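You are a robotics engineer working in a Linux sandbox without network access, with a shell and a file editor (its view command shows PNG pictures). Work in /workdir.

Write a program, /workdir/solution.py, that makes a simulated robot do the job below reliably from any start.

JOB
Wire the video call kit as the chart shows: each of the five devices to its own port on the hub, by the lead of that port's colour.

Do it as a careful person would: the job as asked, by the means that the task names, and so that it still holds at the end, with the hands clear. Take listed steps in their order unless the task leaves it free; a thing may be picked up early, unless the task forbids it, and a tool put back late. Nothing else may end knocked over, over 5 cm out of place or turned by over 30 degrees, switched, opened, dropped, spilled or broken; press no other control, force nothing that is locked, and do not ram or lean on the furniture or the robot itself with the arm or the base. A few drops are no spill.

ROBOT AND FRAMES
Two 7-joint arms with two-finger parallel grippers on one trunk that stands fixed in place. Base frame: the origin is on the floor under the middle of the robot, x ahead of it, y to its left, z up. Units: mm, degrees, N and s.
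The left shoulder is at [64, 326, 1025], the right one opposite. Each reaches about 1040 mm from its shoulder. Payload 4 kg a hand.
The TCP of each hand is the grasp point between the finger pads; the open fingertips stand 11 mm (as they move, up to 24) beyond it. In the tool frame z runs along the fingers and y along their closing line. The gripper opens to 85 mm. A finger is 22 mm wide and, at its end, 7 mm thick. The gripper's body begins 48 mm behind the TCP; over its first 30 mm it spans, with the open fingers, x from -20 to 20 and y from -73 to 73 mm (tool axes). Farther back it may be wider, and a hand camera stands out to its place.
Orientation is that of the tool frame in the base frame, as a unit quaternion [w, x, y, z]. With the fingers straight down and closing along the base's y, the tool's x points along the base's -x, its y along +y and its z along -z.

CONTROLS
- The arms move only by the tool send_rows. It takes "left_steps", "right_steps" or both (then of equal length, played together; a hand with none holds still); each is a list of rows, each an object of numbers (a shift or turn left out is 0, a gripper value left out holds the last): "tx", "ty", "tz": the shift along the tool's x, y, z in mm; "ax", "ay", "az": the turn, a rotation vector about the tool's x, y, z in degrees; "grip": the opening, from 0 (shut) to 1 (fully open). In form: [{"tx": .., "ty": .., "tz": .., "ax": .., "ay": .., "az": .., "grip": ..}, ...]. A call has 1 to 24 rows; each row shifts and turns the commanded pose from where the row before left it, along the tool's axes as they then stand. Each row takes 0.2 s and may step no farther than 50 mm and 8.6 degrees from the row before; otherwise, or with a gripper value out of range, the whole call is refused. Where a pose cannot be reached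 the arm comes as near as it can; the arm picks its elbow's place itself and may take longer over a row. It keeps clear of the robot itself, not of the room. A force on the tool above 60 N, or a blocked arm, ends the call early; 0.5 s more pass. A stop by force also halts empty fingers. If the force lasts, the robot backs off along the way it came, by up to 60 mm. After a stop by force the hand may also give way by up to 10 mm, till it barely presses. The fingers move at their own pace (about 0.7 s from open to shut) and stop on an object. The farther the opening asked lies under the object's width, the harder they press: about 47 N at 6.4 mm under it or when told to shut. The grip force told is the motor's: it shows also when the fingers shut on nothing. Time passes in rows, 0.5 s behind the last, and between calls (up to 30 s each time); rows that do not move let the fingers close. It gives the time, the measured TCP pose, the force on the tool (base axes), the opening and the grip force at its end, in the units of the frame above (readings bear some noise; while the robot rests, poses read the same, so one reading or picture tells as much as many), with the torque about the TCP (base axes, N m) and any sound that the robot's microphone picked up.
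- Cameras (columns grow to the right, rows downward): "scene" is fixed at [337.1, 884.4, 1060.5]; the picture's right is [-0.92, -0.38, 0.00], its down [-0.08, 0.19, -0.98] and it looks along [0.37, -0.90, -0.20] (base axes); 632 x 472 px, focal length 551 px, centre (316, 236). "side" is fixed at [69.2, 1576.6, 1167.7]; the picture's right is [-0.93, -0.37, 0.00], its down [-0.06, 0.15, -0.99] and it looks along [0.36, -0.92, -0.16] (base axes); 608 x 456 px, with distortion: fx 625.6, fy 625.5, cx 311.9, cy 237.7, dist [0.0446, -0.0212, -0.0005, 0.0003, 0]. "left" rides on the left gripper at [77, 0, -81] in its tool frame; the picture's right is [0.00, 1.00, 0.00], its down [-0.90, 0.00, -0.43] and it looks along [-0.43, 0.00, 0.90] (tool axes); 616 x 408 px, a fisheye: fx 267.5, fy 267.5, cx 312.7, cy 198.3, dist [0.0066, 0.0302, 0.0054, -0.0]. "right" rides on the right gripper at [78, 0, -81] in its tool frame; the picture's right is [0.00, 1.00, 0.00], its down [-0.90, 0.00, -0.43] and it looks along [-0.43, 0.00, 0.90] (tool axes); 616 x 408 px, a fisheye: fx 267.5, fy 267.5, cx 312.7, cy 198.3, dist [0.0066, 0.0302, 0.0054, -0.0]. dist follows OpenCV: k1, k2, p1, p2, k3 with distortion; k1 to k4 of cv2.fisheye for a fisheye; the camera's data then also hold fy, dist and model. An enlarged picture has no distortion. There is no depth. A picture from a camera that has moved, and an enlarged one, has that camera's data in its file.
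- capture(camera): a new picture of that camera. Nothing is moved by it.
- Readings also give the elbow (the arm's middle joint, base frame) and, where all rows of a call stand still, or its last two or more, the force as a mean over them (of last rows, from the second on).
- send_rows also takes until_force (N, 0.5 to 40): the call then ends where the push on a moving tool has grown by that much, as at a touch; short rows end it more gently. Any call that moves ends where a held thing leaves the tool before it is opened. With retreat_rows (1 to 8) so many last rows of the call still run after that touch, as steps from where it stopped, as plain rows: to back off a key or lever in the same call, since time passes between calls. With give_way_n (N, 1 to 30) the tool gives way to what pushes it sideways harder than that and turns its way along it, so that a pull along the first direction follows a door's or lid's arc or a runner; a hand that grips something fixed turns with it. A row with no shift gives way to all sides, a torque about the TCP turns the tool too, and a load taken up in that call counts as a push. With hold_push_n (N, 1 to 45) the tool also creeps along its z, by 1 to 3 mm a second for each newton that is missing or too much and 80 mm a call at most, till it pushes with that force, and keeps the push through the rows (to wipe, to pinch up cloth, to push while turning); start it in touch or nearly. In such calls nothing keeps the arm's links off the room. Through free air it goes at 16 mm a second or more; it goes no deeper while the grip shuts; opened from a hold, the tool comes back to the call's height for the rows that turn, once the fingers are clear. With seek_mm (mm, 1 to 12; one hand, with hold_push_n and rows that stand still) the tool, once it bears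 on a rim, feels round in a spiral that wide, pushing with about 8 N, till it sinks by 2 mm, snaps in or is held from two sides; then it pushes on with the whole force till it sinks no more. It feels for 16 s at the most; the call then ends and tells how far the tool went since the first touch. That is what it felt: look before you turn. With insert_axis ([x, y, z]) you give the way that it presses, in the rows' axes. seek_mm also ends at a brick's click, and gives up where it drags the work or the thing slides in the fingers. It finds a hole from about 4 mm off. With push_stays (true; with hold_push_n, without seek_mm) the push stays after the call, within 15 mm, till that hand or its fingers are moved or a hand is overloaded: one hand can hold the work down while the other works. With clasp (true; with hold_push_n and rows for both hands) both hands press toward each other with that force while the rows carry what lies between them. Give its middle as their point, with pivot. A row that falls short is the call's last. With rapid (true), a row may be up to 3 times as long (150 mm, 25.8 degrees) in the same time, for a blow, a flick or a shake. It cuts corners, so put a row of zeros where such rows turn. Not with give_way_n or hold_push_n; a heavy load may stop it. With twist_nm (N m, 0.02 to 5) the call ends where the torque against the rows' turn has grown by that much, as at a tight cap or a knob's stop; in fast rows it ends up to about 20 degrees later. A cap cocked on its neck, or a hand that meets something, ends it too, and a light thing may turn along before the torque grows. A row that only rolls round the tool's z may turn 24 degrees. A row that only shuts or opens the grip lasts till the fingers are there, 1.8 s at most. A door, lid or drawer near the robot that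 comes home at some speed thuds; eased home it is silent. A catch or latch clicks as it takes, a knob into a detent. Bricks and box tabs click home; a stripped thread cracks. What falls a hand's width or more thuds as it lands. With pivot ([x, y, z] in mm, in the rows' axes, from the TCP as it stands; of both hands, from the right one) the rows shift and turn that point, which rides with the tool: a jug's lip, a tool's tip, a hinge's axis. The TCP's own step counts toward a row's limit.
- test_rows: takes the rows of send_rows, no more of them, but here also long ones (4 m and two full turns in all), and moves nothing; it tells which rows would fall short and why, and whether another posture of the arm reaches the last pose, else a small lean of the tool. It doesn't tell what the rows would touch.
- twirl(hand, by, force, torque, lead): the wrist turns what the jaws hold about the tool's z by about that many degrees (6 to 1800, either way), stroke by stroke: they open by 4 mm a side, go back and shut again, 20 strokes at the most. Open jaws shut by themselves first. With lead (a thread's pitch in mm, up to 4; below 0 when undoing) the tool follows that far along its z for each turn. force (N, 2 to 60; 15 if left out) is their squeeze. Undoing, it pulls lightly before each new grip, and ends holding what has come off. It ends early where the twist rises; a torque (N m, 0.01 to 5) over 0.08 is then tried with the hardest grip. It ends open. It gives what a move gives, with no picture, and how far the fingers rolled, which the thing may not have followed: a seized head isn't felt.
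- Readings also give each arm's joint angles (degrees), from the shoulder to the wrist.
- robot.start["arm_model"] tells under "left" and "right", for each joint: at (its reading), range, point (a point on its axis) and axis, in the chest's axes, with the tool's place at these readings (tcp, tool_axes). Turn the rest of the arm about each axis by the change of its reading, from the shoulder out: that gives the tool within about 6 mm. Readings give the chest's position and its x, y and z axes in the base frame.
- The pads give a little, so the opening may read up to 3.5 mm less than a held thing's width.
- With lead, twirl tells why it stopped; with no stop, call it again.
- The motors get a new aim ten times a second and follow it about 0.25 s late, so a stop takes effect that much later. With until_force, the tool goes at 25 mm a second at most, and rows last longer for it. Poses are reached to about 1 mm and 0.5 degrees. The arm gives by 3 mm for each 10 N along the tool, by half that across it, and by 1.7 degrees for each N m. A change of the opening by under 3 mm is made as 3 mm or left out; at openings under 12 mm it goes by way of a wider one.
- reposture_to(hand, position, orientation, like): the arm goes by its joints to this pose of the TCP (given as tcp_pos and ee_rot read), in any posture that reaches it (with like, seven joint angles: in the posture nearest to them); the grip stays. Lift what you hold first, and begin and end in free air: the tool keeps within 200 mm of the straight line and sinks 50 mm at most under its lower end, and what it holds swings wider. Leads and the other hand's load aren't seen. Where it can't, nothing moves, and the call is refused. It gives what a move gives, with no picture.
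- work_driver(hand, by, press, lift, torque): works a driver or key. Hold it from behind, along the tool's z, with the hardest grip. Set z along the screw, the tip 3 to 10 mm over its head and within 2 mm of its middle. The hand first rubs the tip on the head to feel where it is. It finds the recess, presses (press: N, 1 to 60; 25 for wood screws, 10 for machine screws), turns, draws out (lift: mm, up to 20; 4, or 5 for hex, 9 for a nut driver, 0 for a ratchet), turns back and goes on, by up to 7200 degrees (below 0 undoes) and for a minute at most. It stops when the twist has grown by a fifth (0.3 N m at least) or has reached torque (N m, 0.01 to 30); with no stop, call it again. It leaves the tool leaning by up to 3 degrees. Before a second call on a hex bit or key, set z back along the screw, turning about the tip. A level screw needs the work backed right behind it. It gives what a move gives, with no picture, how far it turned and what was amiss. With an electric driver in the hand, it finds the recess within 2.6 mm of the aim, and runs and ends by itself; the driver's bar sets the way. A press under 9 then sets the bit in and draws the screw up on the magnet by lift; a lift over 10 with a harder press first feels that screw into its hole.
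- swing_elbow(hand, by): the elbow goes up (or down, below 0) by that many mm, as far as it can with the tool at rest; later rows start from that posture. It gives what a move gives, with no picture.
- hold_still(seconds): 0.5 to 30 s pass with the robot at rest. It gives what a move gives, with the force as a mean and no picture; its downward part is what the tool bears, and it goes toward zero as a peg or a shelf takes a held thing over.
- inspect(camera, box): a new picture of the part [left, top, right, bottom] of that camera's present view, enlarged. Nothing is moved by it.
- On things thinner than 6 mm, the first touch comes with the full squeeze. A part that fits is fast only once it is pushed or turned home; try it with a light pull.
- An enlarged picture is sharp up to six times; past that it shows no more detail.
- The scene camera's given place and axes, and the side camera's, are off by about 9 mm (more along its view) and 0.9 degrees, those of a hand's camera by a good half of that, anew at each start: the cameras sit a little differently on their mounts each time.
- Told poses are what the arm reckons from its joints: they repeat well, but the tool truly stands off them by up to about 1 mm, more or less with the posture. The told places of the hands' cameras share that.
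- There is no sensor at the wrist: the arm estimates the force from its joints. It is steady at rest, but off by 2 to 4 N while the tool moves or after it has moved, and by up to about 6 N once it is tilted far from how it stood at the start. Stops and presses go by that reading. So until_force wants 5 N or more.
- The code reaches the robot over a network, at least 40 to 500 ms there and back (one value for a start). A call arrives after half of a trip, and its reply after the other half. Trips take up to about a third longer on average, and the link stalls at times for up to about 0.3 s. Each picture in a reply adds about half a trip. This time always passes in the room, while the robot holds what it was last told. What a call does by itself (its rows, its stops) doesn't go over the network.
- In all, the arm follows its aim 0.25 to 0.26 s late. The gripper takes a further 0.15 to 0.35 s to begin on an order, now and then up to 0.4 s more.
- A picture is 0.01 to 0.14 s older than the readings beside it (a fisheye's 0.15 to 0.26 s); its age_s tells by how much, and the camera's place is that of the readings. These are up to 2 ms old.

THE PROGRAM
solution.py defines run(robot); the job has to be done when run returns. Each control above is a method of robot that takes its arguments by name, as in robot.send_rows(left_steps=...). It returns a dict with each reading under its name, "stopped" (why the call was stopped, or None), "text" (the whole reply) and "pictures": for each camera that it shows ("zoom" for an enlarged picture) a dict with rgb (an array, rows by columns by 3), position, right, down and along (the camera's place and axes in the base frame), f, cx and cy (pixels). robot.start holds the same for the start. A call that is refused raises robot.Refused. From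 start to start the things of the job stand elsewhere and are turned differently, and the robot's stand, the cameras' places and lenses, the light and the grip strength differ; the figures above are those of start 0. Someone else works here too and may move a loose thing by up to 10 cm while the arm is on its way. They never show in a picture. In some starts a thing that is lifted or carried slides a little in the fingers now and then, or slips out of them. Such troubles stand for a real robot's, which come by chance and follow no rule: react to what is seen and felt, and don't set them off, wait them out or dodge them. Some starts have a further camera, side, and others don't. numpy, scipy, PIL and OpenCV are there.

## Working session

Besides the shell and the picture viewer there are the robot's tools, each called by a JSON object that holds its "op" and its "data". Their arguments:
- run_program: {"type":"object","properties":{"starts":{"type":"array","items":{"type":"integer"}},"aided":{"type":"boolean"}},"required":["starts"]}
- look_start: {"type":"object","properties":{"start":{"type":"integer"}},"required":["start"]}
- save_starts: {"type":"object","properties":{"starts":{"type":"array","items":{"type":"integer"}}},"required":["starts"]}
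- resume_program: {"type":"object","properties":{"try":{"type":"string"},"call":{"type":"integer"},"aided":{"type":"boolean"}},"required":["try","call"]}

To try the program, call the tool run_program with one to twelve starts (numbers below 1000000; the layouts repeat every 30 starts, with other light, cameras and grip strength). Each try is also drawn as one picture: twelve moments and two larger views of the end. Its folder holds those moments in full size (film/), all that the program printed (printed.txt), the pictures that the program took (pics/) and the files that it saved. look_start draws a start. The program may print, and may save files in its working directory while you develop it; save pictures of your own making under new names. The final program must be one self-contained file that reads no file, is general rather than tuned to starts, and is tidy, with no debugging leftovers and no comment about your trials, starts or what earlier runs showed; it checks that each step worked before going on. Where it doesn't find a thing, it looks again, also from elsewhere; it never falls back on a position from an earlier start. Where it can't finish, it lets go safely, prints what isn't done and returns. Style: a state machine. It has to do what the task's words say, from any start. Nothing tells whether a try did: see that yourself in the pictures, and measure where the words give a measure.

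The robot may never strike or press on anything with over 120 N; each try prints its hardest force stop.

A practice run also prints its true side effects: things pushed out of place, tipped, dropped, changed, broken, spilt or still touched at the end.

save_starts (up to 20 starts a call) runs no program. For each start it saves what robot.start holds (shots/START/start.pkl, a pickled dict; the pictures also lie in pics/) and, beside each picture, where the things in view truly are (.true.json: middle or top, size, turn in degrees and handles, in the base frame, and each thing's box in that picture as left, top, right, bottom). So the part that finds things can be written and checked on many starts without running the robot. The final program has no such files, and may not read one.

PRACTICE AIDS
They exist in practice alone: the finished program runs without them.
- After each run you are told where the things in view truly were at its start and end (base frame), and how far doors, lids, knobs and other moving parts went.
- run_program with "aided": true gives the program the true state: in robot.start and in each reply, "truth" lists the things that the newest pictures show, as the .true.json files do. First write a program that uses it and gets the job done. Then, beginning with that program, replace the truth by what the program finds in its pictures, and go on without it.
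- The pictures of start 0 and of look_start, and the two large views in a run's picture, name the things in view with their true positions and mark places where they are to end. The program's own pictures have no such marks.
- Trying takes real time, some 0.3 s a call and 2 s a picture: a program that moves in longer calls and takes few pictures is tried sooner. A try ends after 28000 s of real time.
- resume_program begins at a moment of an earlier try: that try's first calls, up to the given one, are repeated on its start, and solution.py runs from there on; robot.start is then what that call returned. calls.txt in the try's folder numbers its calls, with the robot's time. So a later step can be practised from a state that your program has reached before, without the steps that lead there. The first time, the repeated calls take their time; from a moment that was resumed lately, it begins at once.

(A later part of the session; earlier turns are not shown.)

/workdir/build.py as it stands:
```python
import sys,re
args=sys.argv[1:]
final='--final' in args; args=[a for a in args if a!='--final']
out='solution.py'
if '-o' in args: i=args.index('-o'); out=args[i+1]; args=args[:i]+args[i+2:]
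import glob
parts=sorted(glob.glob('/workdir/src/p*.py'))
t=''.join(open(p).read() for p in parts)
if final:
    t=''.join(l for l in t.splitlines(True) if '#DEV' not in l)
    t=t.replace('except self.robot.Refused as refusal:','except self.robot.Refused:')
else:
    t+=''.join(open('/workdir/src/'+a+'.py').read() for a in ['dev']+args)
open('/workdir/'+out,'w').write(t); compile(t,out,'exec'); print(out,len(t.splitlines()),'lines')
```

View /workdir/runs/047_start692/film.png

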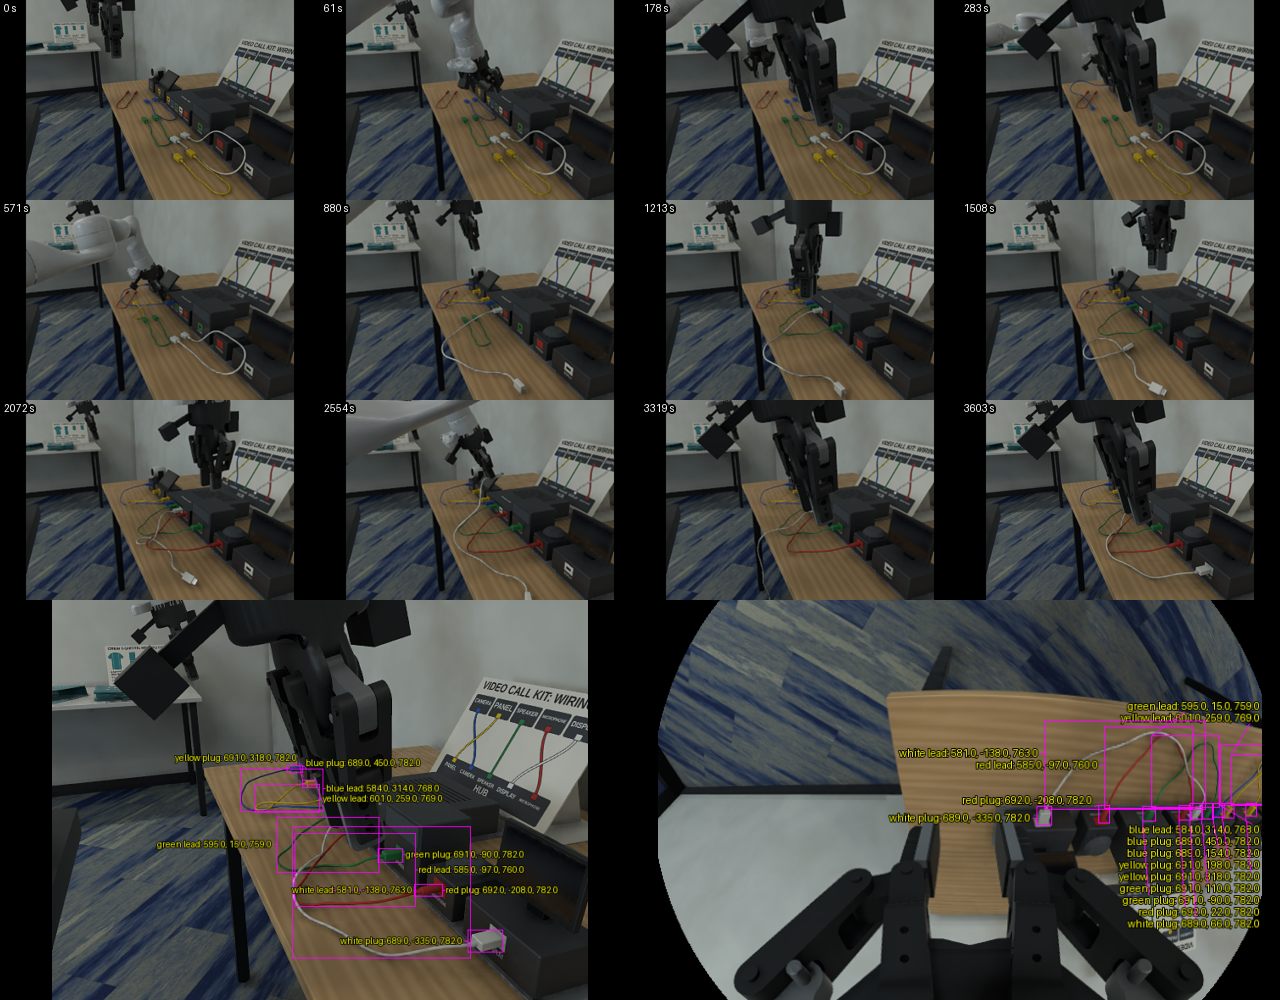

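```bash
cd /workdir; cp -r src tmp/src_047; python3 build.py --final; python3 lint.py solution.py | grep -v "unused def\|left 5"; grep -n -i "DEV\|log(\|dump(\|open(\|pickle\|truth\|trial\|debug\|start 0\|earlier run" solution.py; python3 -m py_compile solution.py && echo ok; sed -n 1,380p solution.py
```

```text
solution.py 1871 lines
28:KIT_HEIGHT = 135.0                     # of the tallest front among the devices
558:# Each lead's log(red / green) and log(blue / green), less those of the table top.
570:    shade = np.log(cv2.GaussianBlur(view.rgb.astype(np.float32), (0, 0), 0.9) + 10) - bare
592:    shade = np.log(view.sample(view.rgb, points[None])[0].astype(np.float32) + 10)
ok
"""Wire a video call kit: every lead joins the two ports that bear its colour.

Lengths are in mm and angles in degrees, in the base frame. A plug's frame has its origin in the
middle of the body, x toward the nose and z up. The ports stand in a row and face the robot.
"""
from collections import Counter, namedtuple
from enum import Enum, auto
from functools import lru_cache, partial
from itertools import permutations, product

import cv2
import numpy as np
from scipy.optimize import least_squares
from scipy.spatial.transform import Rotation

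Shape = namedtuple("Shape", "colour kind width height nose nose_width")
SHAPES = {shape.colour: shape for shape in (
    Shape("red", "round", 12, 12, 14, 3.5),
    Shape("green", "flat", 16, 14, 13, 11.7),
    Shape("blue", "flat", 17, 11, 9, 12),
    Shape("yellow", "flat", 16, 14, 13, 11.7),
    Shape("white", "flat", 21, 12, 9, 14),
)}
COLOURS = list(SHAPES)
BODY, RELIEF, CORD = 30.0, 10.0, 4.0   # lengths of a plug's body and strain relief; cord diameter
FRAME = np.array([30.0, 22.0])         # the coloured frame round a port
PORT_HEIGHT = 41.8                     # of the ports over the table
KIT_HEIGHT = 135.0                     # of the tallest front among the devices
SLACK = 210.0                          # by which a cord is longer than the way between its ports
FULL_OPENING = 85.0
TIP = 24.0                             # nearly shut fingertips beyond the TCP
X, Y, Z = np.eye(3)


# ---------------------------------------------------------------- geometry

def unit(v):
    return v / (np.linalg.norm(v, axis=-1, keepdims=True) + 1e-12)


def turn(vector):
    """The rotation matrix of a rotation vector."""
    return Rotation.from_rotvec(vector, degrees=True).as_matrix()


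def turn_between(a, b):
    """The rotation vector, in a's axes, that takes a to b."""
    return Rotation.from_matrix(a.T @ b).as_rotvec(degrees=True)


def wrap(angle):
    return (angle + 180) % 360 - 180


def heading(v):
    return np.degrees(np.arctan2(v[1], v[0]))


def tool_axes(yaw=0.0, tilt=0.0, lean=0.0):
    """Fingers down, camera behind them; tilted back toward the camera, leant to the right."""
    return turn(yaw * Z) @ turn(lean * X) @ turn(-tilt * Y) @ np.diag([-1.0, 1.0, -1.0])


def grid(*axes):
    return np.stack(np.meshgrid(*axes, indexing="ij"), -1).reshape(-1, len(axes))


class View:
    """A camera's place and lens, with its picture if it has one."""

    def __init__(self, data):
        self.rgb = data.get("rgb")
        self.position = np.array(data["position"], float)
        u, _, v = np.linalg.svd(np.array([data["right"], data["down"], data["along"]], float).T)
        self.axes = u @ v
        self.focal = data["f"]
        self.centre = np.array([data["cx"], data["cy"]], float)
        self.fisheye = data["dist"] if data.get("model") == "fisheye" else None
        self.blind = []

    def placed(self, position, axes):
        view = object.__new__(View)
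        view.__dict__.update(self.__dict__, position=position, axes=axes)
        return view

    def corrected(self, error):
        """This view, shifted and turned in its own axes by a mounting error."""
        return self.placed(self.position + self.axes @ error[:3], self.axes @ turn(error[3:]))

    def project(self, points):
        c = (points - self.position) @ self.axes
        if self.fisheye is None:
            return self.centre + self.focal * c[..., :2] / np.maximum(c[..., 2:], 1e-3)
        angle = np.arctan2(np.linalg.norm(c[..., :2], axis=-1, keepdims=True), c[..., 2:])
        radius = angle * np.polyval([*self.fisheye[::-1], 1], angle ** 2)
        return self.centre + self.focal * radius * unit(c[..., :2])

    def sees(self, points, margin=0):
        pixels = self.project(points)
        return ((pixels > margin) & (pixels < np.array(self.rgb.shape[1::-1]) - margin)).all(-1)

    def silhouette(self, points):
        return cv2.convexHull(self.project(points).astype(np.float32))

    def within(self, silhouette, points, margin=0.0):
        return np.array([cv2.pointPolygonTest(silhouette, pixel, True) > -margin
                         for pixel in self.project(points).tolist()], bool)

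    def sample(self, image, points):
        """The image's values at a two-dimensional array of points."""
        pixels = np.clip(self.project(points) - 0.5, -9, 9999).astype(np.float32)
        return cv2.remap(image, pixels, None, cv2.INTER_LINEAR)


# ---------------------------------------------------------------- arms

class Arm:
    """One arm with its gripper and camera. Rows continue from the aim, so the aim is tracked."""

    def __init__(self, robot, name, readings):
        self.robot, self.name, self.readings = robot, name, readings
        self.sounds = ""
        self.side = 1 if name == "left" else -1
        self.read_model(readings["arm_model"][name])
        self.aim = self.pose
        position, axes = self.pose
        lens = View(readings["pictures"][name])
        self.mount = lens.placed(axes.T @ (lens.position - position), axes.T @ lens.axes)
        self.mount_error = np.zeros(6)

    def read_model(self, model):
        """Link lengths and joint senses, from the arm stretched out with all joints at zero."""
        chest = np.array(self.readings["chest axes"]).T
        origin = np.array(self.readings["chest position"])
        points = np.array([*model["point"], model["tcp"]]) @ chest.T + origin
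        axes = unit(np.array([*model["axis"], *model["tool_axes"]]) @ chest.T)
        for i, angle in enumerate(model["at"]):
            back = turn(-angle * axes[i])
            points[i + 1:] = (points[i + 1:] - points[i]) @ back.T + points[i]
            axes[i + 1:] = axes[i + 1:] @ back.T
        self.shoulder = np.array([*points[0, :2], points[1, 2]])
        self.upper, self.fore, self.hand = np.diff(points[1::2, 2])
        self.sense = np.ones(7)
        self.sense[::2] = np.sign(axes[:7:2, 2])
        self.zero_axes = axes[7:].T
        self.limits = np.array(model["range"]) + [4, -4]

    @property
    def pose(self):
        w, x, y, z = self.readings[self.name + "_ee_rot"]
        return (np.array(self.readings[self.name + "_tcp_pos"], float),
                Rotation.from_quat([x, y, z, w]).as_matrix())

    @property
    def joints(self):
        return np.array(self.readings[self.name + "_joint angles"])

    @property
    def flipped(self):
        return bool(self.joints[5] < 0)

    @property
    def force(self):
        return np.array(self.readings[self.name + "_ft_force"])

    @property
    def opening(self):
        return self.readings[self.name + "_grip_width"]

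    def note(self, reply):
        self.readings = reply
        self.sounds += str(reply.get("heard", ""))

    def heard(self, sound):
        """Whether this sound came since it was last asked for."""
        came, self.sounds = sound in self.sounds, self.sounds.replace(sound, "")
        return came

    def spare_reach(self, position, axes):
        wrist = position - self.hand * axes[:, 2]
        return self.upper + self.fore - np.linalg.norm(wrist - self.shoulder)

    def posture(self, position, axes, flipped):
        """Joint angles for a pose, elbow up and out; None if it is out of reach."""
        if self.spare_reach(position, axes) < 8:
            return None
        wrist = position - self.hand * axes[:, 2] - self.shoulder
        distance, toward = np.linalg.norm(wrist), unit(wrist)
        along = (self.upper ** 2 - self.fore ** 2 + distance ** 2) / (2 * distance)
        up = unit(Z - toward[2] * toward) * np.sqrt(max(self.upper ** 2 - along ** 2, 0))
        for swivel in (60, 45, 75, 30):
            elbow = along * toward + turn(-self.side * swivel * toward) @ up
            frame, angles = np.eye(3), []
            for link in (elbow, wrist - elbow, axes[:, 2]):
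                v = frame.T @ unit(link)
                angles += [heading(v), np.degrees(np.arccos(np.clip(v[2], -1, 1)))]
                frame = frame @ turn(angles[-2] * Z) @ turn(angles[-1] * Y)
            angles.append(heading((frame.T @ axes @ self.zero_axes.T)[:, 0]))
            if flipped:
                angles[4:] = angles[4] + 180, -angles[5], angles[6] + 180
            angles = wrap(np.array(angles) * self.sense)
            if (angles > self.limits[:, 0]).all() and (angles < self.limits[:, 1]).all():
                return angles
        return None

    def can_follow(self, poses, flipped):
        """Whether the arm reaches all along these poses with its wrist this way round."""
        if any(self.spare_reach(*pose) < 12 for pose in poses):
            return False
        last = None
        for (position, axes), (goal, goal_axes) in zip(poses, poses[1:]):
            rotation = turn_between(axes, goal_axes)
            for share in np.linspace(0, 1, int(np.linalg.norm(rotation) / 25) + 2):
                angles = self.posture(position + share * (goal - position),
                                      axes @ turn(share * rotation), flipped)
                if angles is None or (last is not None and np.abs(angles - last).max() > 180):
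                    return False
                last = angles
        return True

    def arrived(self, within=4.0):
        (position, axes), (aim, aim_axes) = self.pose, self.aim
        return (np.linalg.norm(position - aim) < within
                and np.linalg.norm(turn_between(axes, aim_axes)) < within)

    def reckon(self):
        """In free air, take the pose for the aim if long moves have let them drift apart."""
        if not self.arrived(2):
            self.aim = self.pose

    def jump(self, position, axes, flipped=None):
        """Go through free air by the joints; the wrist stays as it is unless told or forced."""
        for flip in ((self.flipped, not self.flipped) if flipped is None else (flipped,)):
            like = self.posture(position, axes, flip)
            if like is None:
                continue
            x, y, z, w = Rotation.from_matrix(axes).as_quat().tolist()
            try:
                self.note(self.robot.reposture_to(
                    hand=self.name, position=position.tolist(), orientation=[w, x, y, z],
                    like=like.tolist()))
            except self.robot.Refused:
                continue
            self.aim = self.pose if self.readings["stopped"] else (position, axes)
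            return not self.readings["stopped"] and self.arrived()
        return False

    def send(self, rows, aims, **options):
        """Play rows that lead through these aims. False if they were stopped or fell short.

        A touch leaves the aim on the rows' line; any other stop leaves it where the tool is.
        """
        self.note(self.robot.send_rows(**{self.name + "_steps": rows}, **options))
        stopped = "out of reach" if "out of reach" in self.readings["text"] else self.readings["stopped"]
        if not stopped:
            self.aim = aims[-1]
        elif "row's line" in stopped:
            line = [(a + share * (b - a), axes @ turn(share * turn_between(axes, next_axes)))
                    for (a, axes), (b, next_axes) in zip([self.aim, *aims], aims)
                    for share in np.linspace(0, 1, 20)]
            self.aim = min(line, key=lambda pose: np.linalg.norm(pose[0] - self.pose[0]))
        else:
            self.aim = self.pose
        return not stopped

    def move(self, *poses, step=40.0, opening=None, **options):
        """Move along straight lines through the poses. False if the move was stopped."""
        rows, aims = [], []
        position, axes = self.aim
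        for goal, goal_axes in poses:
            shift, rotation = goal - position, turn_between(axes, goal_axes)
            count = int(max(np.linalg.norm(shift) / step, np.linalg.norm(rotation) / 8)) + 1
            for _ in range(count):
                values = (np.r_[axes.T @ shift, rotation] / count).tolist()
                rows.append(dict(zip(("tx", "ty", "tz", "ax", "ay", "az"), values)))
                position, axes = position + shift / count, axes @ turn(rotation / count)
                aims.append((position, axes))
        if opening is not None:
            rows[0]["grip"] = float(opening / FULL_OPENING)
        return all(self.send(rows[first:first + 24], aims[first:first + 24], **options)
                   for first in range(0, len(rows), 24))

    def haul(self, poses, force):
        """Carry something through the poses, feeling for a pull. False if that was cut short."""
        for goal, goal_axes in poses:
            position, axes = self.aim
            shift, rotation = goal - position, turn_between(axes, goal_axes)
            count = int(max(np.linalg.norm(shift) / 150, np.linalg.norm(rotation) / 25)) + 1
            for share in np.arange(1, count + 1) / count:
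                stop = position + share * shift, axes @ turn(share * rotation)
                if not (self.move(stop, step=14, until_force=force) and self.arrived(12)):
                    return False
                self.reckon()
                self.spread_elbow()
        return True

    def settle(self, pose, step=10.0):
        """Move to a pose in free air, and take out what the readings then show to be amiss."""
        self.move(pose, step=step)
        for _ in range(2):
            shift, rotation = pose[0] - self.pose[0], turn_between(self.pose[1], pose[1])
            if np.linalg.norm(shift) > 0.7 or np.linalg.norm(rotation) > 0.7:
                self.move((self.aim[0] + 0.8 * shift, self.aim[1] @ turn(0.8 * rotation)))

    def shift(self, by, **options):
        return self.move((self.aim[0] + by, self.aim[1]), **options)

    def grip(self, opening):
        self.send([{"grip": float(opening / FULL_OPENING)}], [self.aim])
        return self.opening

    def swing_up(self, height):
        """Raise the tool by turning the whole arm about the shoulder, which needs no other joint."""
        position, axes = self.aim
        way = position - self.shoulder
        angle = np.degrees((height - position[2]) / np.linalg.norm(way))
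        swings = [turn(share * angle * unit(np.cross(way, Z))) for share in np.linspace(0.25, 1, 4)]
        self.move(*((self.shoulder + swing @ way, swing @ axes) for swing in swings))

    def spread_elbow(self):
        """Bring the elbow back out if it has drifted up over the shoulder, where the joints run out."""
        position, axes = self.pose
        wanted = self.posture(position, axes, self.flipped)
        outward = self.side * np.cross(Z, position - self.hand * axes[:, 2] - self.shoulder)
        outside = (self.readings[self.name + "_elbow"] - self.shoulder) @ outward > 0
        if outside and wanted is not None and abs(wanted[1]) - abs(self.joints[1]) > 7:
            now, then = self.upper * np.cos(np.radians([self.joints[1], wanted[1]]))
            self.note(self.robot.swing_elbow(hand=self.name, by=float(then - now)))
            self.aim = self.pose

    def camera(self, position, axes):
        """The hand camera as it stands with the tool at this pose."""
        told = self.mount.placed(position + axes @ self.mount.position, axes @ self.mount.axes)
        return told.corrected(self.mount_error)

    def facing(self, target, axes, distance, pitch=0.0):
        """The TCP's place from which the camera sees the target so far ahead of its middle."""
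        camera = self.camera(np.zeros(3), axes)
        return target - distance * camera.axes @ turn(-pitch * X)[:, 2] - camera.position

    def zoom(self, points):
        """An enlarged picture of the points, with the camera's place as told; None if unseen."""
        pixels = self.camera(*self.pose).project(points)
        size = self.mount.rgb.shape[1::-1]
        low, high = np.clip(pixels.min(0), 0, size), np.clip(pixels.max(0), 0, size)
        if min(high - low) < 12:
            return None
        box = [int(v) for v in (*low, *np.ceil(high))]
        reply = self.robot.inspect(camera=self.name, box=box)
        return View(reply["pictures"]["zoom"])

    def look(self, points):
        view = self.zoom(points)
        return view and view.corrected(self.mount_error)


# ---------------------------------------------------------------- finding the ports

Sighting = namedtuple("Sighting", "arm colour middle view corners")
CORNERS = np.array([[0, 1, 1], [0, -1, 1], [0, -1, -1], [0, 1, -1]]) * [0, *FRAME / 2]
PAD_CORNER = np.array([11.0, 1.7, 7.6])   # in the tool frame, y from the open pad's face


def upright_patch(middle, half_width, half_height, pitch):
    """Points of an upright plane across the robot's view, as rows and columns of a picture."""
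    rows, columns = (np.arange(-int(h / pitch), int(h / pitch) + 1) * pitch
                     for h in (half_height, half_width))
    return middle - rows[:, None, None] * Z - columns[None, :, None] * Y


def name_colour(rgb):
    red, green, blue = rgb / max(rgb.max(), 1)
    if min(red, green, blue) > 0.62:
        return "white"
    if min(red, green) > 0.62:
        return "yellow"
    return COLOURS[int(np.argmax(rgb))]


def frame_corners(view, middle):
```

{"op": "run_program", "data": {"starts": [750,751,752,753,754,755,756,757,758,759]}}

```text
start 750: the program ran to its end; ended at 1342 s after 643 calls; force stops 0; side effects: none; picture: runs/048_start750/film.png
truly, at the start (base frame, mm): blue lead middle [642.0, 183.0, 742.0]; blue plug middle [645.0, 305.0, 745.0], turned -7.0 degrees; blue plug middle [689.0, 299.0, 745.0], turned -8.0 degrees; yellow lead middle [606.0, -246.0, 744.0]; yellow plug middle [540.0, -161.0, 747.0], turned 28.0 degrees; yellow plug middle [577.0, -143.0, 747.0], turned 24.0 degrees; green lead middle [547.0, -9.0, 743.0]; green plug middle [568.0, 108.0, 747.0], turned -21.0 degrees; green plug middle [609.0, 93.0, 747.0], turned -21.0 degrees; red lead middle [543.0, 193.0, 743.0]; red plug middle [551.0, 314.0, 746.0], turned -6.0 degrees; red plug middle [595.0, 309.0, 746.0], turned -6.0 degrees; white lead middle [652.0, -173.0, 743.0]; white plug middle [641.0, -6.0, 746.0], turned -6.0 degrees; white plug middle [682.0, -24.0, 746.0], turned 0.0 degrees
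truly, at the end (base frame, mm): blue lead middle [616.0, 309.0, 761.0]; blue plug middle [689.0, 154.0, 782.0], turned -91.0 degrees; blue plug middle [690.0, 450.0, 782.0], turned -89.0 degrees; yellow lead middle [610.0, 278.0, 768.0]; yellow plug middle [691.0, 198.0, 782.0], turned 90.0 degrees; yellow plug middle [691.0, 317.0, 782.0], turned -89.0 degrees; green lead middle [589.0, 5.0, 760.0]; green plug middle [691.0, 109.0, 782.0], turned -89.0 degrees; green plug middle [691.0, -90.0, 782.0], turned -90.0 degrees; red lead middle [616.0, -98.0, 773.0]; red plug middle [692.0, 21.0, 782.0], turned -89.0 degrees; red plug middle [692.0, -208.0, 782.0], turned -90.0 degrees; white lead middle [590.0, -142.0, 763.0]; white plug middle [689.0, -335.0, 782.0], turned -91.0 degrees; white plug middle [689.0, 66.0, 781.0], turned -90.0 degrees

start 751: the program ran to its end; ended at 1480 s after 584 calls; force stops 0; side effects: none; picture: runs/048_start751/film.png
truly, at the start (base frame, mm): blue lead middle [643.0, 320.0, 742.0]; blue plug middle [617.0, 455.0, 745.0], turned 2.0 degrees; blue plug middle [661.0, 456.0, 745.0], turned 2.0 degrees; yellow lead middle [569.0, -207.0, 743.0]; yellow plug middle [545.0, -103.0, 747.0], turned 1.0 degrees; yellow plug middle [589.0, -102.0, 747.0], turned 1.0 degrees; green lead middle [495.0, 92.0, 742.0]; green plug middle [530.0, 207.0, 747.0], turned -28.0 degrees; green plug middle [570.0, 187.0, 747.0], turned -28.0 degrees; red lead middle [533.0, 248.0, 743.0]; red plug middle [531.0, 373.0, 746.0], turned -10.0 degrees; red plug middle [574.0, 365.0, 746.0], turned -10.0 degrees; white lead middle [660.0, -156.0, 742.0]; white plug middle [616.0, -12.0, 746.0], turned 26.0 degrees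; white plug middle [656.0, 7.0, 746.0], turned 26.0 degrees
truly, at the end (base frame, mm): blue lead middle [586.0, 360.0, 773.0]; blue plug middle [690.0, 500.0, 782.0], turned -89.0 degrees; blue plug middle [689.0, 204.0, 782.0], turned 89.0 degrees; yellow lead middle [601.0, 309.0, 771.0]; yellow plug middle [692.0, 248.0, 782.0], turned -91.0 degrees; yellow plug middle [692.0, 368.0, 782.0], turned -90.0 degrees; green lead middle [632.0, 40.0, 770.0]; green plug middle [691.0, 159.0, 782.0], turned -89.0 degrees; green plug middle [691.0, -40.0, 782.0], turned -90.0 degrees; red lead middle [636.0, -41.0, 765.0]; red plug middle [692.0, 72.0, 782.0], turned -90.0 degrees; red plug middle [692.0, -158.0, 782.0], turned -91.0 degrees; white lead middle [615.0, -88.0, 756.0]; white plug middle [689.0, -285.0, 782.0], turned -91.0 degrees; white plug middle [689.0, 115.0, 782.0], turned -89.0 degrees

start 752: the program ran to its end; ended at 1399 s after 668 calls; force stops 0; side effects: none; picture: runs/048_start752/film.png
truly, at the start (base frame, mm): blue lead middle [667.0, 171.0, 742.0]; blue plug middle [638.0, 301.0, 745.0], turned 10.0 degrees; blue plug middle [682.0, 309.0, 745.0], turned 10.0 degrees; yellow lead middle [626.0, -281.0, 743.0]; yellow plug middle [588.0, -182.0, 747.0], turned 9.0 degrees; yellow plug middle [631.0, -175.0, 747.0], turned 9.0 degrees; green lead middle [588.0, -14.0, 743.0]; green plug middle [571.0, 102.0, 747.0], turned 4.0 degrees; green plug middle [615.0, 105.0, 747.0], turned 4.0 degrees; red lead middle [546.0, 348.0, 743.0]; red plug middle [584.0, 467.0, 746.0], turned -28.0 degrees; red plug middle [622.0, 446.0, 746.0], turned -28.0 degrees; white lead middle [678.0, -217.0, 773.0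]; white plug middle [621.0, -81.0, 746.0], turned 17.0 degrees; white plug middle [663.0, -68.0, 746.0], turned 17.0 degrees
truly, at the end (base frame, mm): blue lead middle [581.0, 307.0, 759.0]; blue plug middle [690.0, 450.0, 782.0], turned -89.0 degrees; blue plug middle [689.0, 154.0, 782.0], turned -90.0 degrees; yellow lead middle [602.0, 258.0, 767.0]; yellow plug middle [691.0, 198.0, 782.0], turned -91.0 degrees; yellow plug middle [692.0, 318.0, 782.0], turned -90.0 degrees; green lead middle [587.0, 14.0, 761.0]; green plug middle [692.0, 110.0, 782.0], turned -90.0 degrees; green plug middle [691.0, -90.0, 782.0], turned -90.0 degrees; red lead middle [584.0, -93.0, 763.0]; red plug middle [692.0, 22.0, 782.0], turned -90.0 degrees; red plug middle [692.0, -208.0, 782.0], turned -90.0 degrees; white lead middle [577.0, -134.0, 759.0]; white plug middle [689.0, -335.0, 782.0], turned -90.0 degrees; white plug middle [689.0, 66.0, 782.0], turned 91.0 degrees

start 753: the program ran to its end; ended at 1979 s after 696 calls; force stops 0; side effects: none; picture: runs/048_start753/film.png
truly, at the start (base frame, mm): blue lead middle [663.0, 275.0, 742.0]; blue plug middle [644.0, 408.0, 745.0], turned 6.0 degrees; blue plug middle [688.0, 412.0, 745.0], turned 6.0 degrees; yellow lead middle [564.0, -200.0, 745.0]; yellow plug middle [548.0, -93.0, 747.0], turned -2.0 degrees; yellow plug middle [585.0, -98.0, 747.0], turned 0.0 degrees; green lead middle [536.0, 70.0, 743.0]; green plug middle [543.0, 190.0, 747.0], turned -14.0 degrees; green plug middle [586.0, 179.0, 747.0], turned -14.0 degrees; red lead middle [586.0, 469.0, 743.0]; red plug middle [634.0, 585.0, 746.0], turned -33.0 degrees; red plug middle [671.0, 561.0, 746.0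], turned -33.0 degrees; white lead middle [585.0, -103.0, 742.0]; white plug middle [625.0, 52.0, 746.0], turned -22.0 degrees; white plug middle [666.0, 35.0, 746.0], turned -23.0 degrees
truly, at the end (base frame, mm): blue lead middle [580.0, 356.0, 760.0]; blue plug middle [690.0, 500.0, 782.0], turned -90.0 degrees; blue plug middle [689.0, 204.0, 782.0], turned -90.0 degrees; yellow lead middle [603.0, 308.0, 766.0]; yellow plug middle [692.0, 248.0, 782.0], turned -90.0 degrees; yellow plug middle [692.0, 368.0, 782.0], turned -90.0 degrees; green lead middle [617.0, 39.0, 767.0]; green plug middle [691.0, 159.0, 782.0], turned -89.0 degrees; green plug middle [691.0, -40.0, 782.0], turned -90.0 degrees; red lead middle [587.0, -39.0, 759.0]; red plug middle [692.0, 72.0, 782.0], turned -90.0 degrees; red plug middle [692.0, -158.0, 782.0], turned -90.0 degrees; white lead middle [590.0, -102.0, 765.0]; white plug middle [689.0, -285.0, 782.0], turned 90.0 degrees; white plug middle [689.0, 116.0, 781.0], turned -90.0 degrees

start 754: the program ran to its end; ended at 1679 s after 634 calls; force stops 0; side effects: none; picture: runs/048_start754/film.png
truly, at the start (base frame, mm): blue lead middle [598.0, 329.0, 742.0]; blue plug middle [640.0, 460.0, 745.0], turned -27.0 degrees; blue plug middle [679.0, 439.0, 745.0], turned -27.0 degrees; yellow lead middle [595.0, -201.0, 743.0]; yellow plug middle [540.0, -109.0, 747.0], turned 19.0 degrees; yellow plug middle [582.0, -96.0, 747.0], turned 19.0 degrees; green lead middle [563.0, 3.0, 743.0]; green plug middle [528.0, 118.0, 747.0], turned 6.0 degrees; green plug middle [572.0, 123.0, 747.0], turned 6.0 degrees; red lead middle [510.0, 269.0, 742.0]; red plug middle [523.0, 393.0,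 746.0], turned -16.0 degrees; red plug middle [565.0, 381.0, 746.0], turned -16.0 degrees; white lead middle [572.0, -151.0, 747.0]; white plug middle [640.0, -13.0, 746.0], turned -30.0 degrees; white plug middle [678.0, -35.0, 746.0], turned -31.0 degrees
truly, at the end (base frame, mm): blue lead middle [604.0, 351.0, 761.0]; blue plug middle [689.0, 204.0, 782.0], turned -91.0 degrees; blue plug middle [690.0, 500.0, 782.0], turned -90.0 degrees; yellow lead middle [657.0, 325.0, 766.0]; yellow plug middle [692.0, 248.0, 782.0], turned 89.0 degrees; yellow plug middle [692.0, 368.0, 782.0], turned 90.0 degrees; green lead middle [628.0, 22.0, 774.0]; green plug middle [691.0, 159.0, 782.0], turned -88.0 degrees; green plug middle [691.0, -40.0, 782.0], turned -90.0 degrees; red lead middle [607.0, -49.0, 770.0]; red plug middle [692.0, 72.0, 782.0], turned -90.0 degrees; red plug middle [692.0, -158.0, 782.0], turned -89.0 degrees; white lead middle [574.0, -75.0, 762.0]; white plug middle [689.0, 116.0, 782.0], turned -89.0 degrees; white plug middle [689.0, -285.0, 782.0], turned 90.0 degrees

start 755: the program ran to its end; ended at 1178 s after 574 calls; force stops 0; side effects: none; picture: runs/048_start755/film.png
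truly, at the start (base frame, mm): blue lead middle [619.0, 221.0, 742.0]; blue plug middle [603.0, 357.0, 745.0], turned -2.0 degrees; blue plug middle [647.0, 355.0, 745.0], turned -2.0 degrees; yellow lead middle [556.0, -242.0, 743.0]; yellow plug middle [544.0, -136.0, 747.0], turned -6.0 degrees; yellow plug middle [588.0, -140.0, 747.0], turned -6.0 degrees; green lead middle [616.0, -24.0, 743.0]; green plug middle [575.0, 89.0, 747.0], turned 9.0 degrees; green plug middle [619.0, 96.0, 747.0], turned 9.0 degrees; red lead middle [577.0, 390.0, 743.0]; red plug middle [607.0, 510.0, 746.0], turned -21.0 degrees; red plug middle [648.0, 494.0, 746.0], turned -21.0 degrees; white lead middle [630.0, -193.0, 743.0]; white plug middle [620.0, -34.0, 747.0], turned -4.0 degrees; white plug middle [663.0, -36.0, 746.0], turned -4.0 degrees
truly, at the end (base frame, mm): blue lead middle [595.0, 299.0, 761.0]; blue plug middle [689.0, 450.0, 782.0], turned -89.0 degrees; blue plug middle [689.0, 154.0, 782.0], turned -90.0 degrees; yellow lead middle [591.0, 258.0, 767.0]; yellow plug middle [691.0, 318.0, 782.0], turned -90.0 degrees; yellow plug middle [691.0, 198.0, 782.0], turned -90.0 degrees; green lead middle [587.0, 12.0, 764.0]; green plug middle [691.0, 110.0, 782.0], turned -90.0 degrees; green plug middle [691.0, -90.0, 782.0], turned -91.0 degrees; red lead middle [584.0, -89.0, 768.0]; red plug middle [692.0, 22.0, 782.0], turned -90.0 degrees; red plug middle [692.0, -208.0, 782.0], turned -90.0 degrees; white lead middle [576.0, -134.0, 768.0]; white plug middle [689.0, 66.0, 782.0], turned -90.0 degrees; white plug middle [689.0, -335.0, 782.0], turned 89.0 degrees

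start 756: the program ran to its end; ended at 1485 s after 673 calls; force stops 0; side effects: none; picture: runs/048_start756/film.png
truly, at the start (base frame, mm): blue lead middle [630.0, 174.0, 743.0]; blue plug middle [613.0, 292.0, 745.0], turned -15.0 degrees; blue plug middle [655.0, 281.0, 745.0], turned -15.0 degrees; yellow lead middle [597.0, -197.0, 743.0]; yellow plug middle [544.0, -104.0, 747.0], turned 18.0 degrees; yellow plug middle [586.0, -91.0, 747.0], turned 18.0 degrees; green lead middle [548.0, -21.0, 743.0]; green plug middle [523.0, 69.0, 747.0], turned -12.0 degrees; green plug middle [566.0, 59.0, 747.0], turned -12.0 degrees; red lead middle [590.0, 340.0, 743.0]; red plug middle [626.0, 458.0, 746.0], turned -24.0 degrees; red plug middle [666.0, 440.0, 746.0], turned -24.0 degrees; white lead middle [637.0, -75.0, 743.0]; white plug middle [641.0, 88.0, 746.0], turned -22.0 degrees; white plug middle [682.0, 72.0, 746.0], turned -22.0 degrees
truly, at the end (base frame, mm): blue lead middle [601.0, 274.0, 758.0]; blue plug middle [690.0, 450.0, 782.0], turned 90.0 degrees; blue plug middle [689.0, 154.0, 782.0], turned -91.0 degrees; yellow lead middle [598.0, 250.0, 776.0]; yellow plug middle [691.0, 197.0, 782.0], turned 91.0 degrees; yellow plug middle [691.0, 318.0, 782.0], turned -90.0 degrees; green lead middle [604.0, -6.0, 758.0]; green plug middle [691.0, 109.0, 782.0], turned -90.0 degrees; green plug middle [691.0, -90.0, 782.0], turned -90.0 degrees; red lead middle [585.0, -90.0, 762.0]; red plug middle [692.0, 22.0, 782.0], turned -90.0 degrees; red plug middle [692.0, -208.0, 782.0], turned -90.0 degrees; white lead middle [578.0, -140.0, 755.0]; white plug middle [689.0, 66.0, 782.0], turned -90.0 degrees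; white plug middle [689.0, -335.0, 782.0], turned -90.0 degrees

start 757: the program ran to its end; ended at 1416 s after 565 calls; force stops 0; side effects: none; picture: runs/048_start757/film.png
truly, at the start (base frame, mm): blue lead middle [575.0, 308.0, 742.0]; blue plug middle [624.0, 436.0, 745.0], turned -30.0 degrees; blue plug middle [662.0, 413.0, 745.0], turned -30.0 degrees; yellow lead middle [593.0, -200.0, 743.0]; yellow plug middle [532.0, -112.0, 747.0], turned 23.0 degrees; yellow plug middle [572.0, -95.0, 747.0], turned 23.0 degrees; green lead middle [559.0, -1.0, 743.0]; green plug middle [515.0, 101.0, 747.0], turned 15.0 degrees; green plug middle [558.0, 112.0, 747.0], turned 15.0 degrees; red lead middle [637.0, 403.0, 746.0]; red plug middle [599.0, 520.0, 746.0], turned 7.0 degrees; red plug middle [642.0, 526.0, 746.0], turned 7.0 degrees; white lead middle [614.0, -30.0, 746.0]; white plug middle [620.0, 128.0, 746.0], turned -12.0 degrees; white plug middle [664.0, 119.0, 746.0], turned -12.0 degrees
truly, at the end (base frame, mm): blue lead middle [602.0, 351.0, 763.0]; blue plug middle [689.0, 204.0, 782.0], turned -91.0 degrees; blue plug middle [690.0, 500.0, 782.0], turned -90.0 degrees; yellow lead middle [604.0, 309.0, 762.0]; yellow plug middle [692.0, 248.0, 782.0], turned -90.0 degrees; yellow plug middle [692.0, 367.0, 782.0], turned -89.0 degrees; green lead middle [589.0, 66.0, 759.0]; green plug middle [692.0, 160.0, 782.0], turned -90.0 degrees; green plug middle [691.0, -40.0, 782.0], turned -90.0 degrees; red lead middle [584.0, -44.0, 763.0]; red plug middle [692.0, 72.0, 782.0], turned -90.0 degrees; red plug middle [692.0, -158.0, 781.0], turned -90.0 degrees; white lead middle [572.0, -86.0, 756.0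]; white plug middle [689.0, 115.0, 782.0], turned -90.0 degrees; white plug middle [689.0, -285.0, 782.0], turned -90.0 degrees

start 758: the program ran to its end; ended at 1397 s after 648 calls; force stops 0; side effects: none; picture: runs/048_start758/film.png
truly, at the start (base frame, mm): blue lead middle [616.0, 143.0, 742.0]; blue plug middle [562.0, 272.0, 745.0], turned 1.0 degrees; blue plug middle [606.0, 273.0, 745.0], turned 1.0 degrees; yellow lead middle [563.0, -297.0, 743.0]; yellow plug middle [515.0, -200.0, 747.0], turned 14.0 degrees; yellow plug middle [558.0, -190.0, 747.0], turned 14.0 degrees; green lead middle [546.0, -61.0, 743.0]; green plug middle [564.0, 58.0, 747.0], turned -19.0 degrees; green plug middle [606.0, 43.0, 747.0], turned -19.0 degrees; red lead middle [678.0, 340.0, 748.0]; red plug middle [635.0, 443.0, 746.0], turned 33.0 degrees; red plug middle [671.0, 467.0, 746.0], turned 33.0 degrees; white lead middle [659.0, -190.0, 742.0]; white plug middle [640.0, -39.0, 746.0], turned 14.0 degrees; white plug middle [682.0, -29.0, 746.0], turned 14.0 degrees
truly, at the end (base frame, mm): blue lead middle [581.0, 248.0, 760.0]; blue plug middle [690.0, 400.0, 782.0], turned -90.0 degrees; blue plug middle [689.0, 104.0, 782.0], turned -91.0 degrees; yellow lead middle [592.0, 208.0, 762.0]; yellow plug middle [692.0, 268.0, 782.0], turned -90.0 degrees; yellow plug middle [691.0, 148.0, 782.0], turned -90.0 degrees; green lead middle [587.0, -39.0, 760.0]; green plug middle [691.0, 59.0, 782.0], turned -90.0 degrees; green plug middle [691.0, -140.0, 782.0], turned -91.0 degrees; red lead middle [585.0, -132.0, 765.0]; red plug middle [692.0, -28.0, 782.0], turned -89.0 degrees; red plug middle [692.0, -258.0,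 782.0], turned -90.0 degrees; white lead middle [582.0, -185.0, 758.0]; white plug middle [689.0, -385.0, 782.0], turned -90.0 degrees; white plug middle [689.0, 16.0, 782.0], turned 90.0 degrees

start 759: the program ran to its end; ended at 1484 s after 664 calls; force stops 0; side effects: none; picture: runs/048_start759/film.png
truly, at the start (base frame, mm): blue lead middle [652.0, 188.0, 742.0]; blue plug middle [643.0, 318.0, 745.0], turned 7.0 degrees; blue plug middle [686.0, 323.0, 745.0], turned 7.0 degrees; yellow lead middle [625.0, -243.0, 743.0]; yellow plug middle [592.0, -141.0, 747.0], turned 6.0 degrees; yellow plug middle [635.0, -136.0, 747.0], turned 6.0 degrees; green lead middle [571.0, -42.0, 743.0]; green plug middle [590.0, 68.0, 747.0], turned -6.0 degrees; green plug middle [634.0, 63.0, 747.0], turned -6.0 degrees; red lead middle [501.0, 320.0, 742.0]; red plug middle [541.0, 439.0, 746.0], turned -29.0 degrees; red plug middle [579.0, 417.0, 746.0], turned -29.0 degrees; white lead middle [650.0, -170.0, 743.0]; white plug middle [614.0, -25.0, 746.0], turned 24.0 degrees; white plug middle [654.0, -7.0, 746.0], turned 24.0 degrees
truly, at the end (base frame, mm): blue lead middle [582.0, 257.0, 758.0]; blue plug middle [690.0, 399.0, 782.0], turned -89.0 degrees; blue plug middle [689.0, 104.0, 782.0], turned -90.0 degrees; yellow lead middle [603.0, 208.0, 764.0]; yellow plug middle [691.0, 148.0, 782.0], turned -91.0 degrees; yellow plug middle [692.0, 268.0, 782.0], turned -90.0 degrees; green lead middle [590.0, -30.0, 762.0]; green plug middle [691.0, 59.0, 782.0], turned -90.0 degrees; green plug middle [691.0, -140.0, 782.0], turned -90.0 degrees; red lead middle [585.0, -142.0, 762.0]; red plug middle [692.0, -28.0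, 782.0], turned -90.0 degrees; red plug middle [692.0, -259.0, 781.0], turned -89.0 degrees; white lead middle [584.0, -174.0, 764.0]; white plug middle [689.0, 15.0, 782.0], turned -89.0 degrees; white plug middle [689.0, -385.0, 782.0], turned 89.0 degrees
```

```bash
cd /workdir; md5sum solution.py; cp solution.py tmp/solution_048_final.py; wc -c runs/048_*/printed.txt | tail -11; ls runs/048_start750; sed -n 100,104p runs/048_start750/calls.txt | cut -c1-260; grep -c -i "thud\|left the tool" runs/048_*/calls.txt
```

```text
6f5574a89b2bd353c3d22354b52c7daf  solution.py
0 runs/048_start750/printed.txt
0 runs/048_start751/printed.txt
0 runs/048_start752/printed.txt
0 runs/048_start753/printed.txt
0 runs/048_start754/printed.txt
0 runs/048_start755/printed.txt
0 runs/048_start756/printed.txt
0 runs/048_start757/printed.txt
0 runs/048_start758/printed.txt
0 runs/048_start759/printed.txt
0 total
calls.txt
film
film.png
pics
printed.txt
solution.py
100 209.5 s reposture_to
101 212.8 s reposture_to
102 212.9 s inspect
103 213.0 s inspect
104 215.7 s reposture_to
runs/048_start750/calls.txt:0
runs/048_start751/calls.txt:0
runs/048_start752/calls.txt:0
runs/048_start753/calls.txt:0
runs/048_start754/calls.txt:0
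runs/048_start755/calls.txt:0
runs/048_start756/calls.txt:0
runs/048_start757/calls.txt:0
runs/048_start758/calls.txt:0
runs/048_start759/calls.txt:0
```

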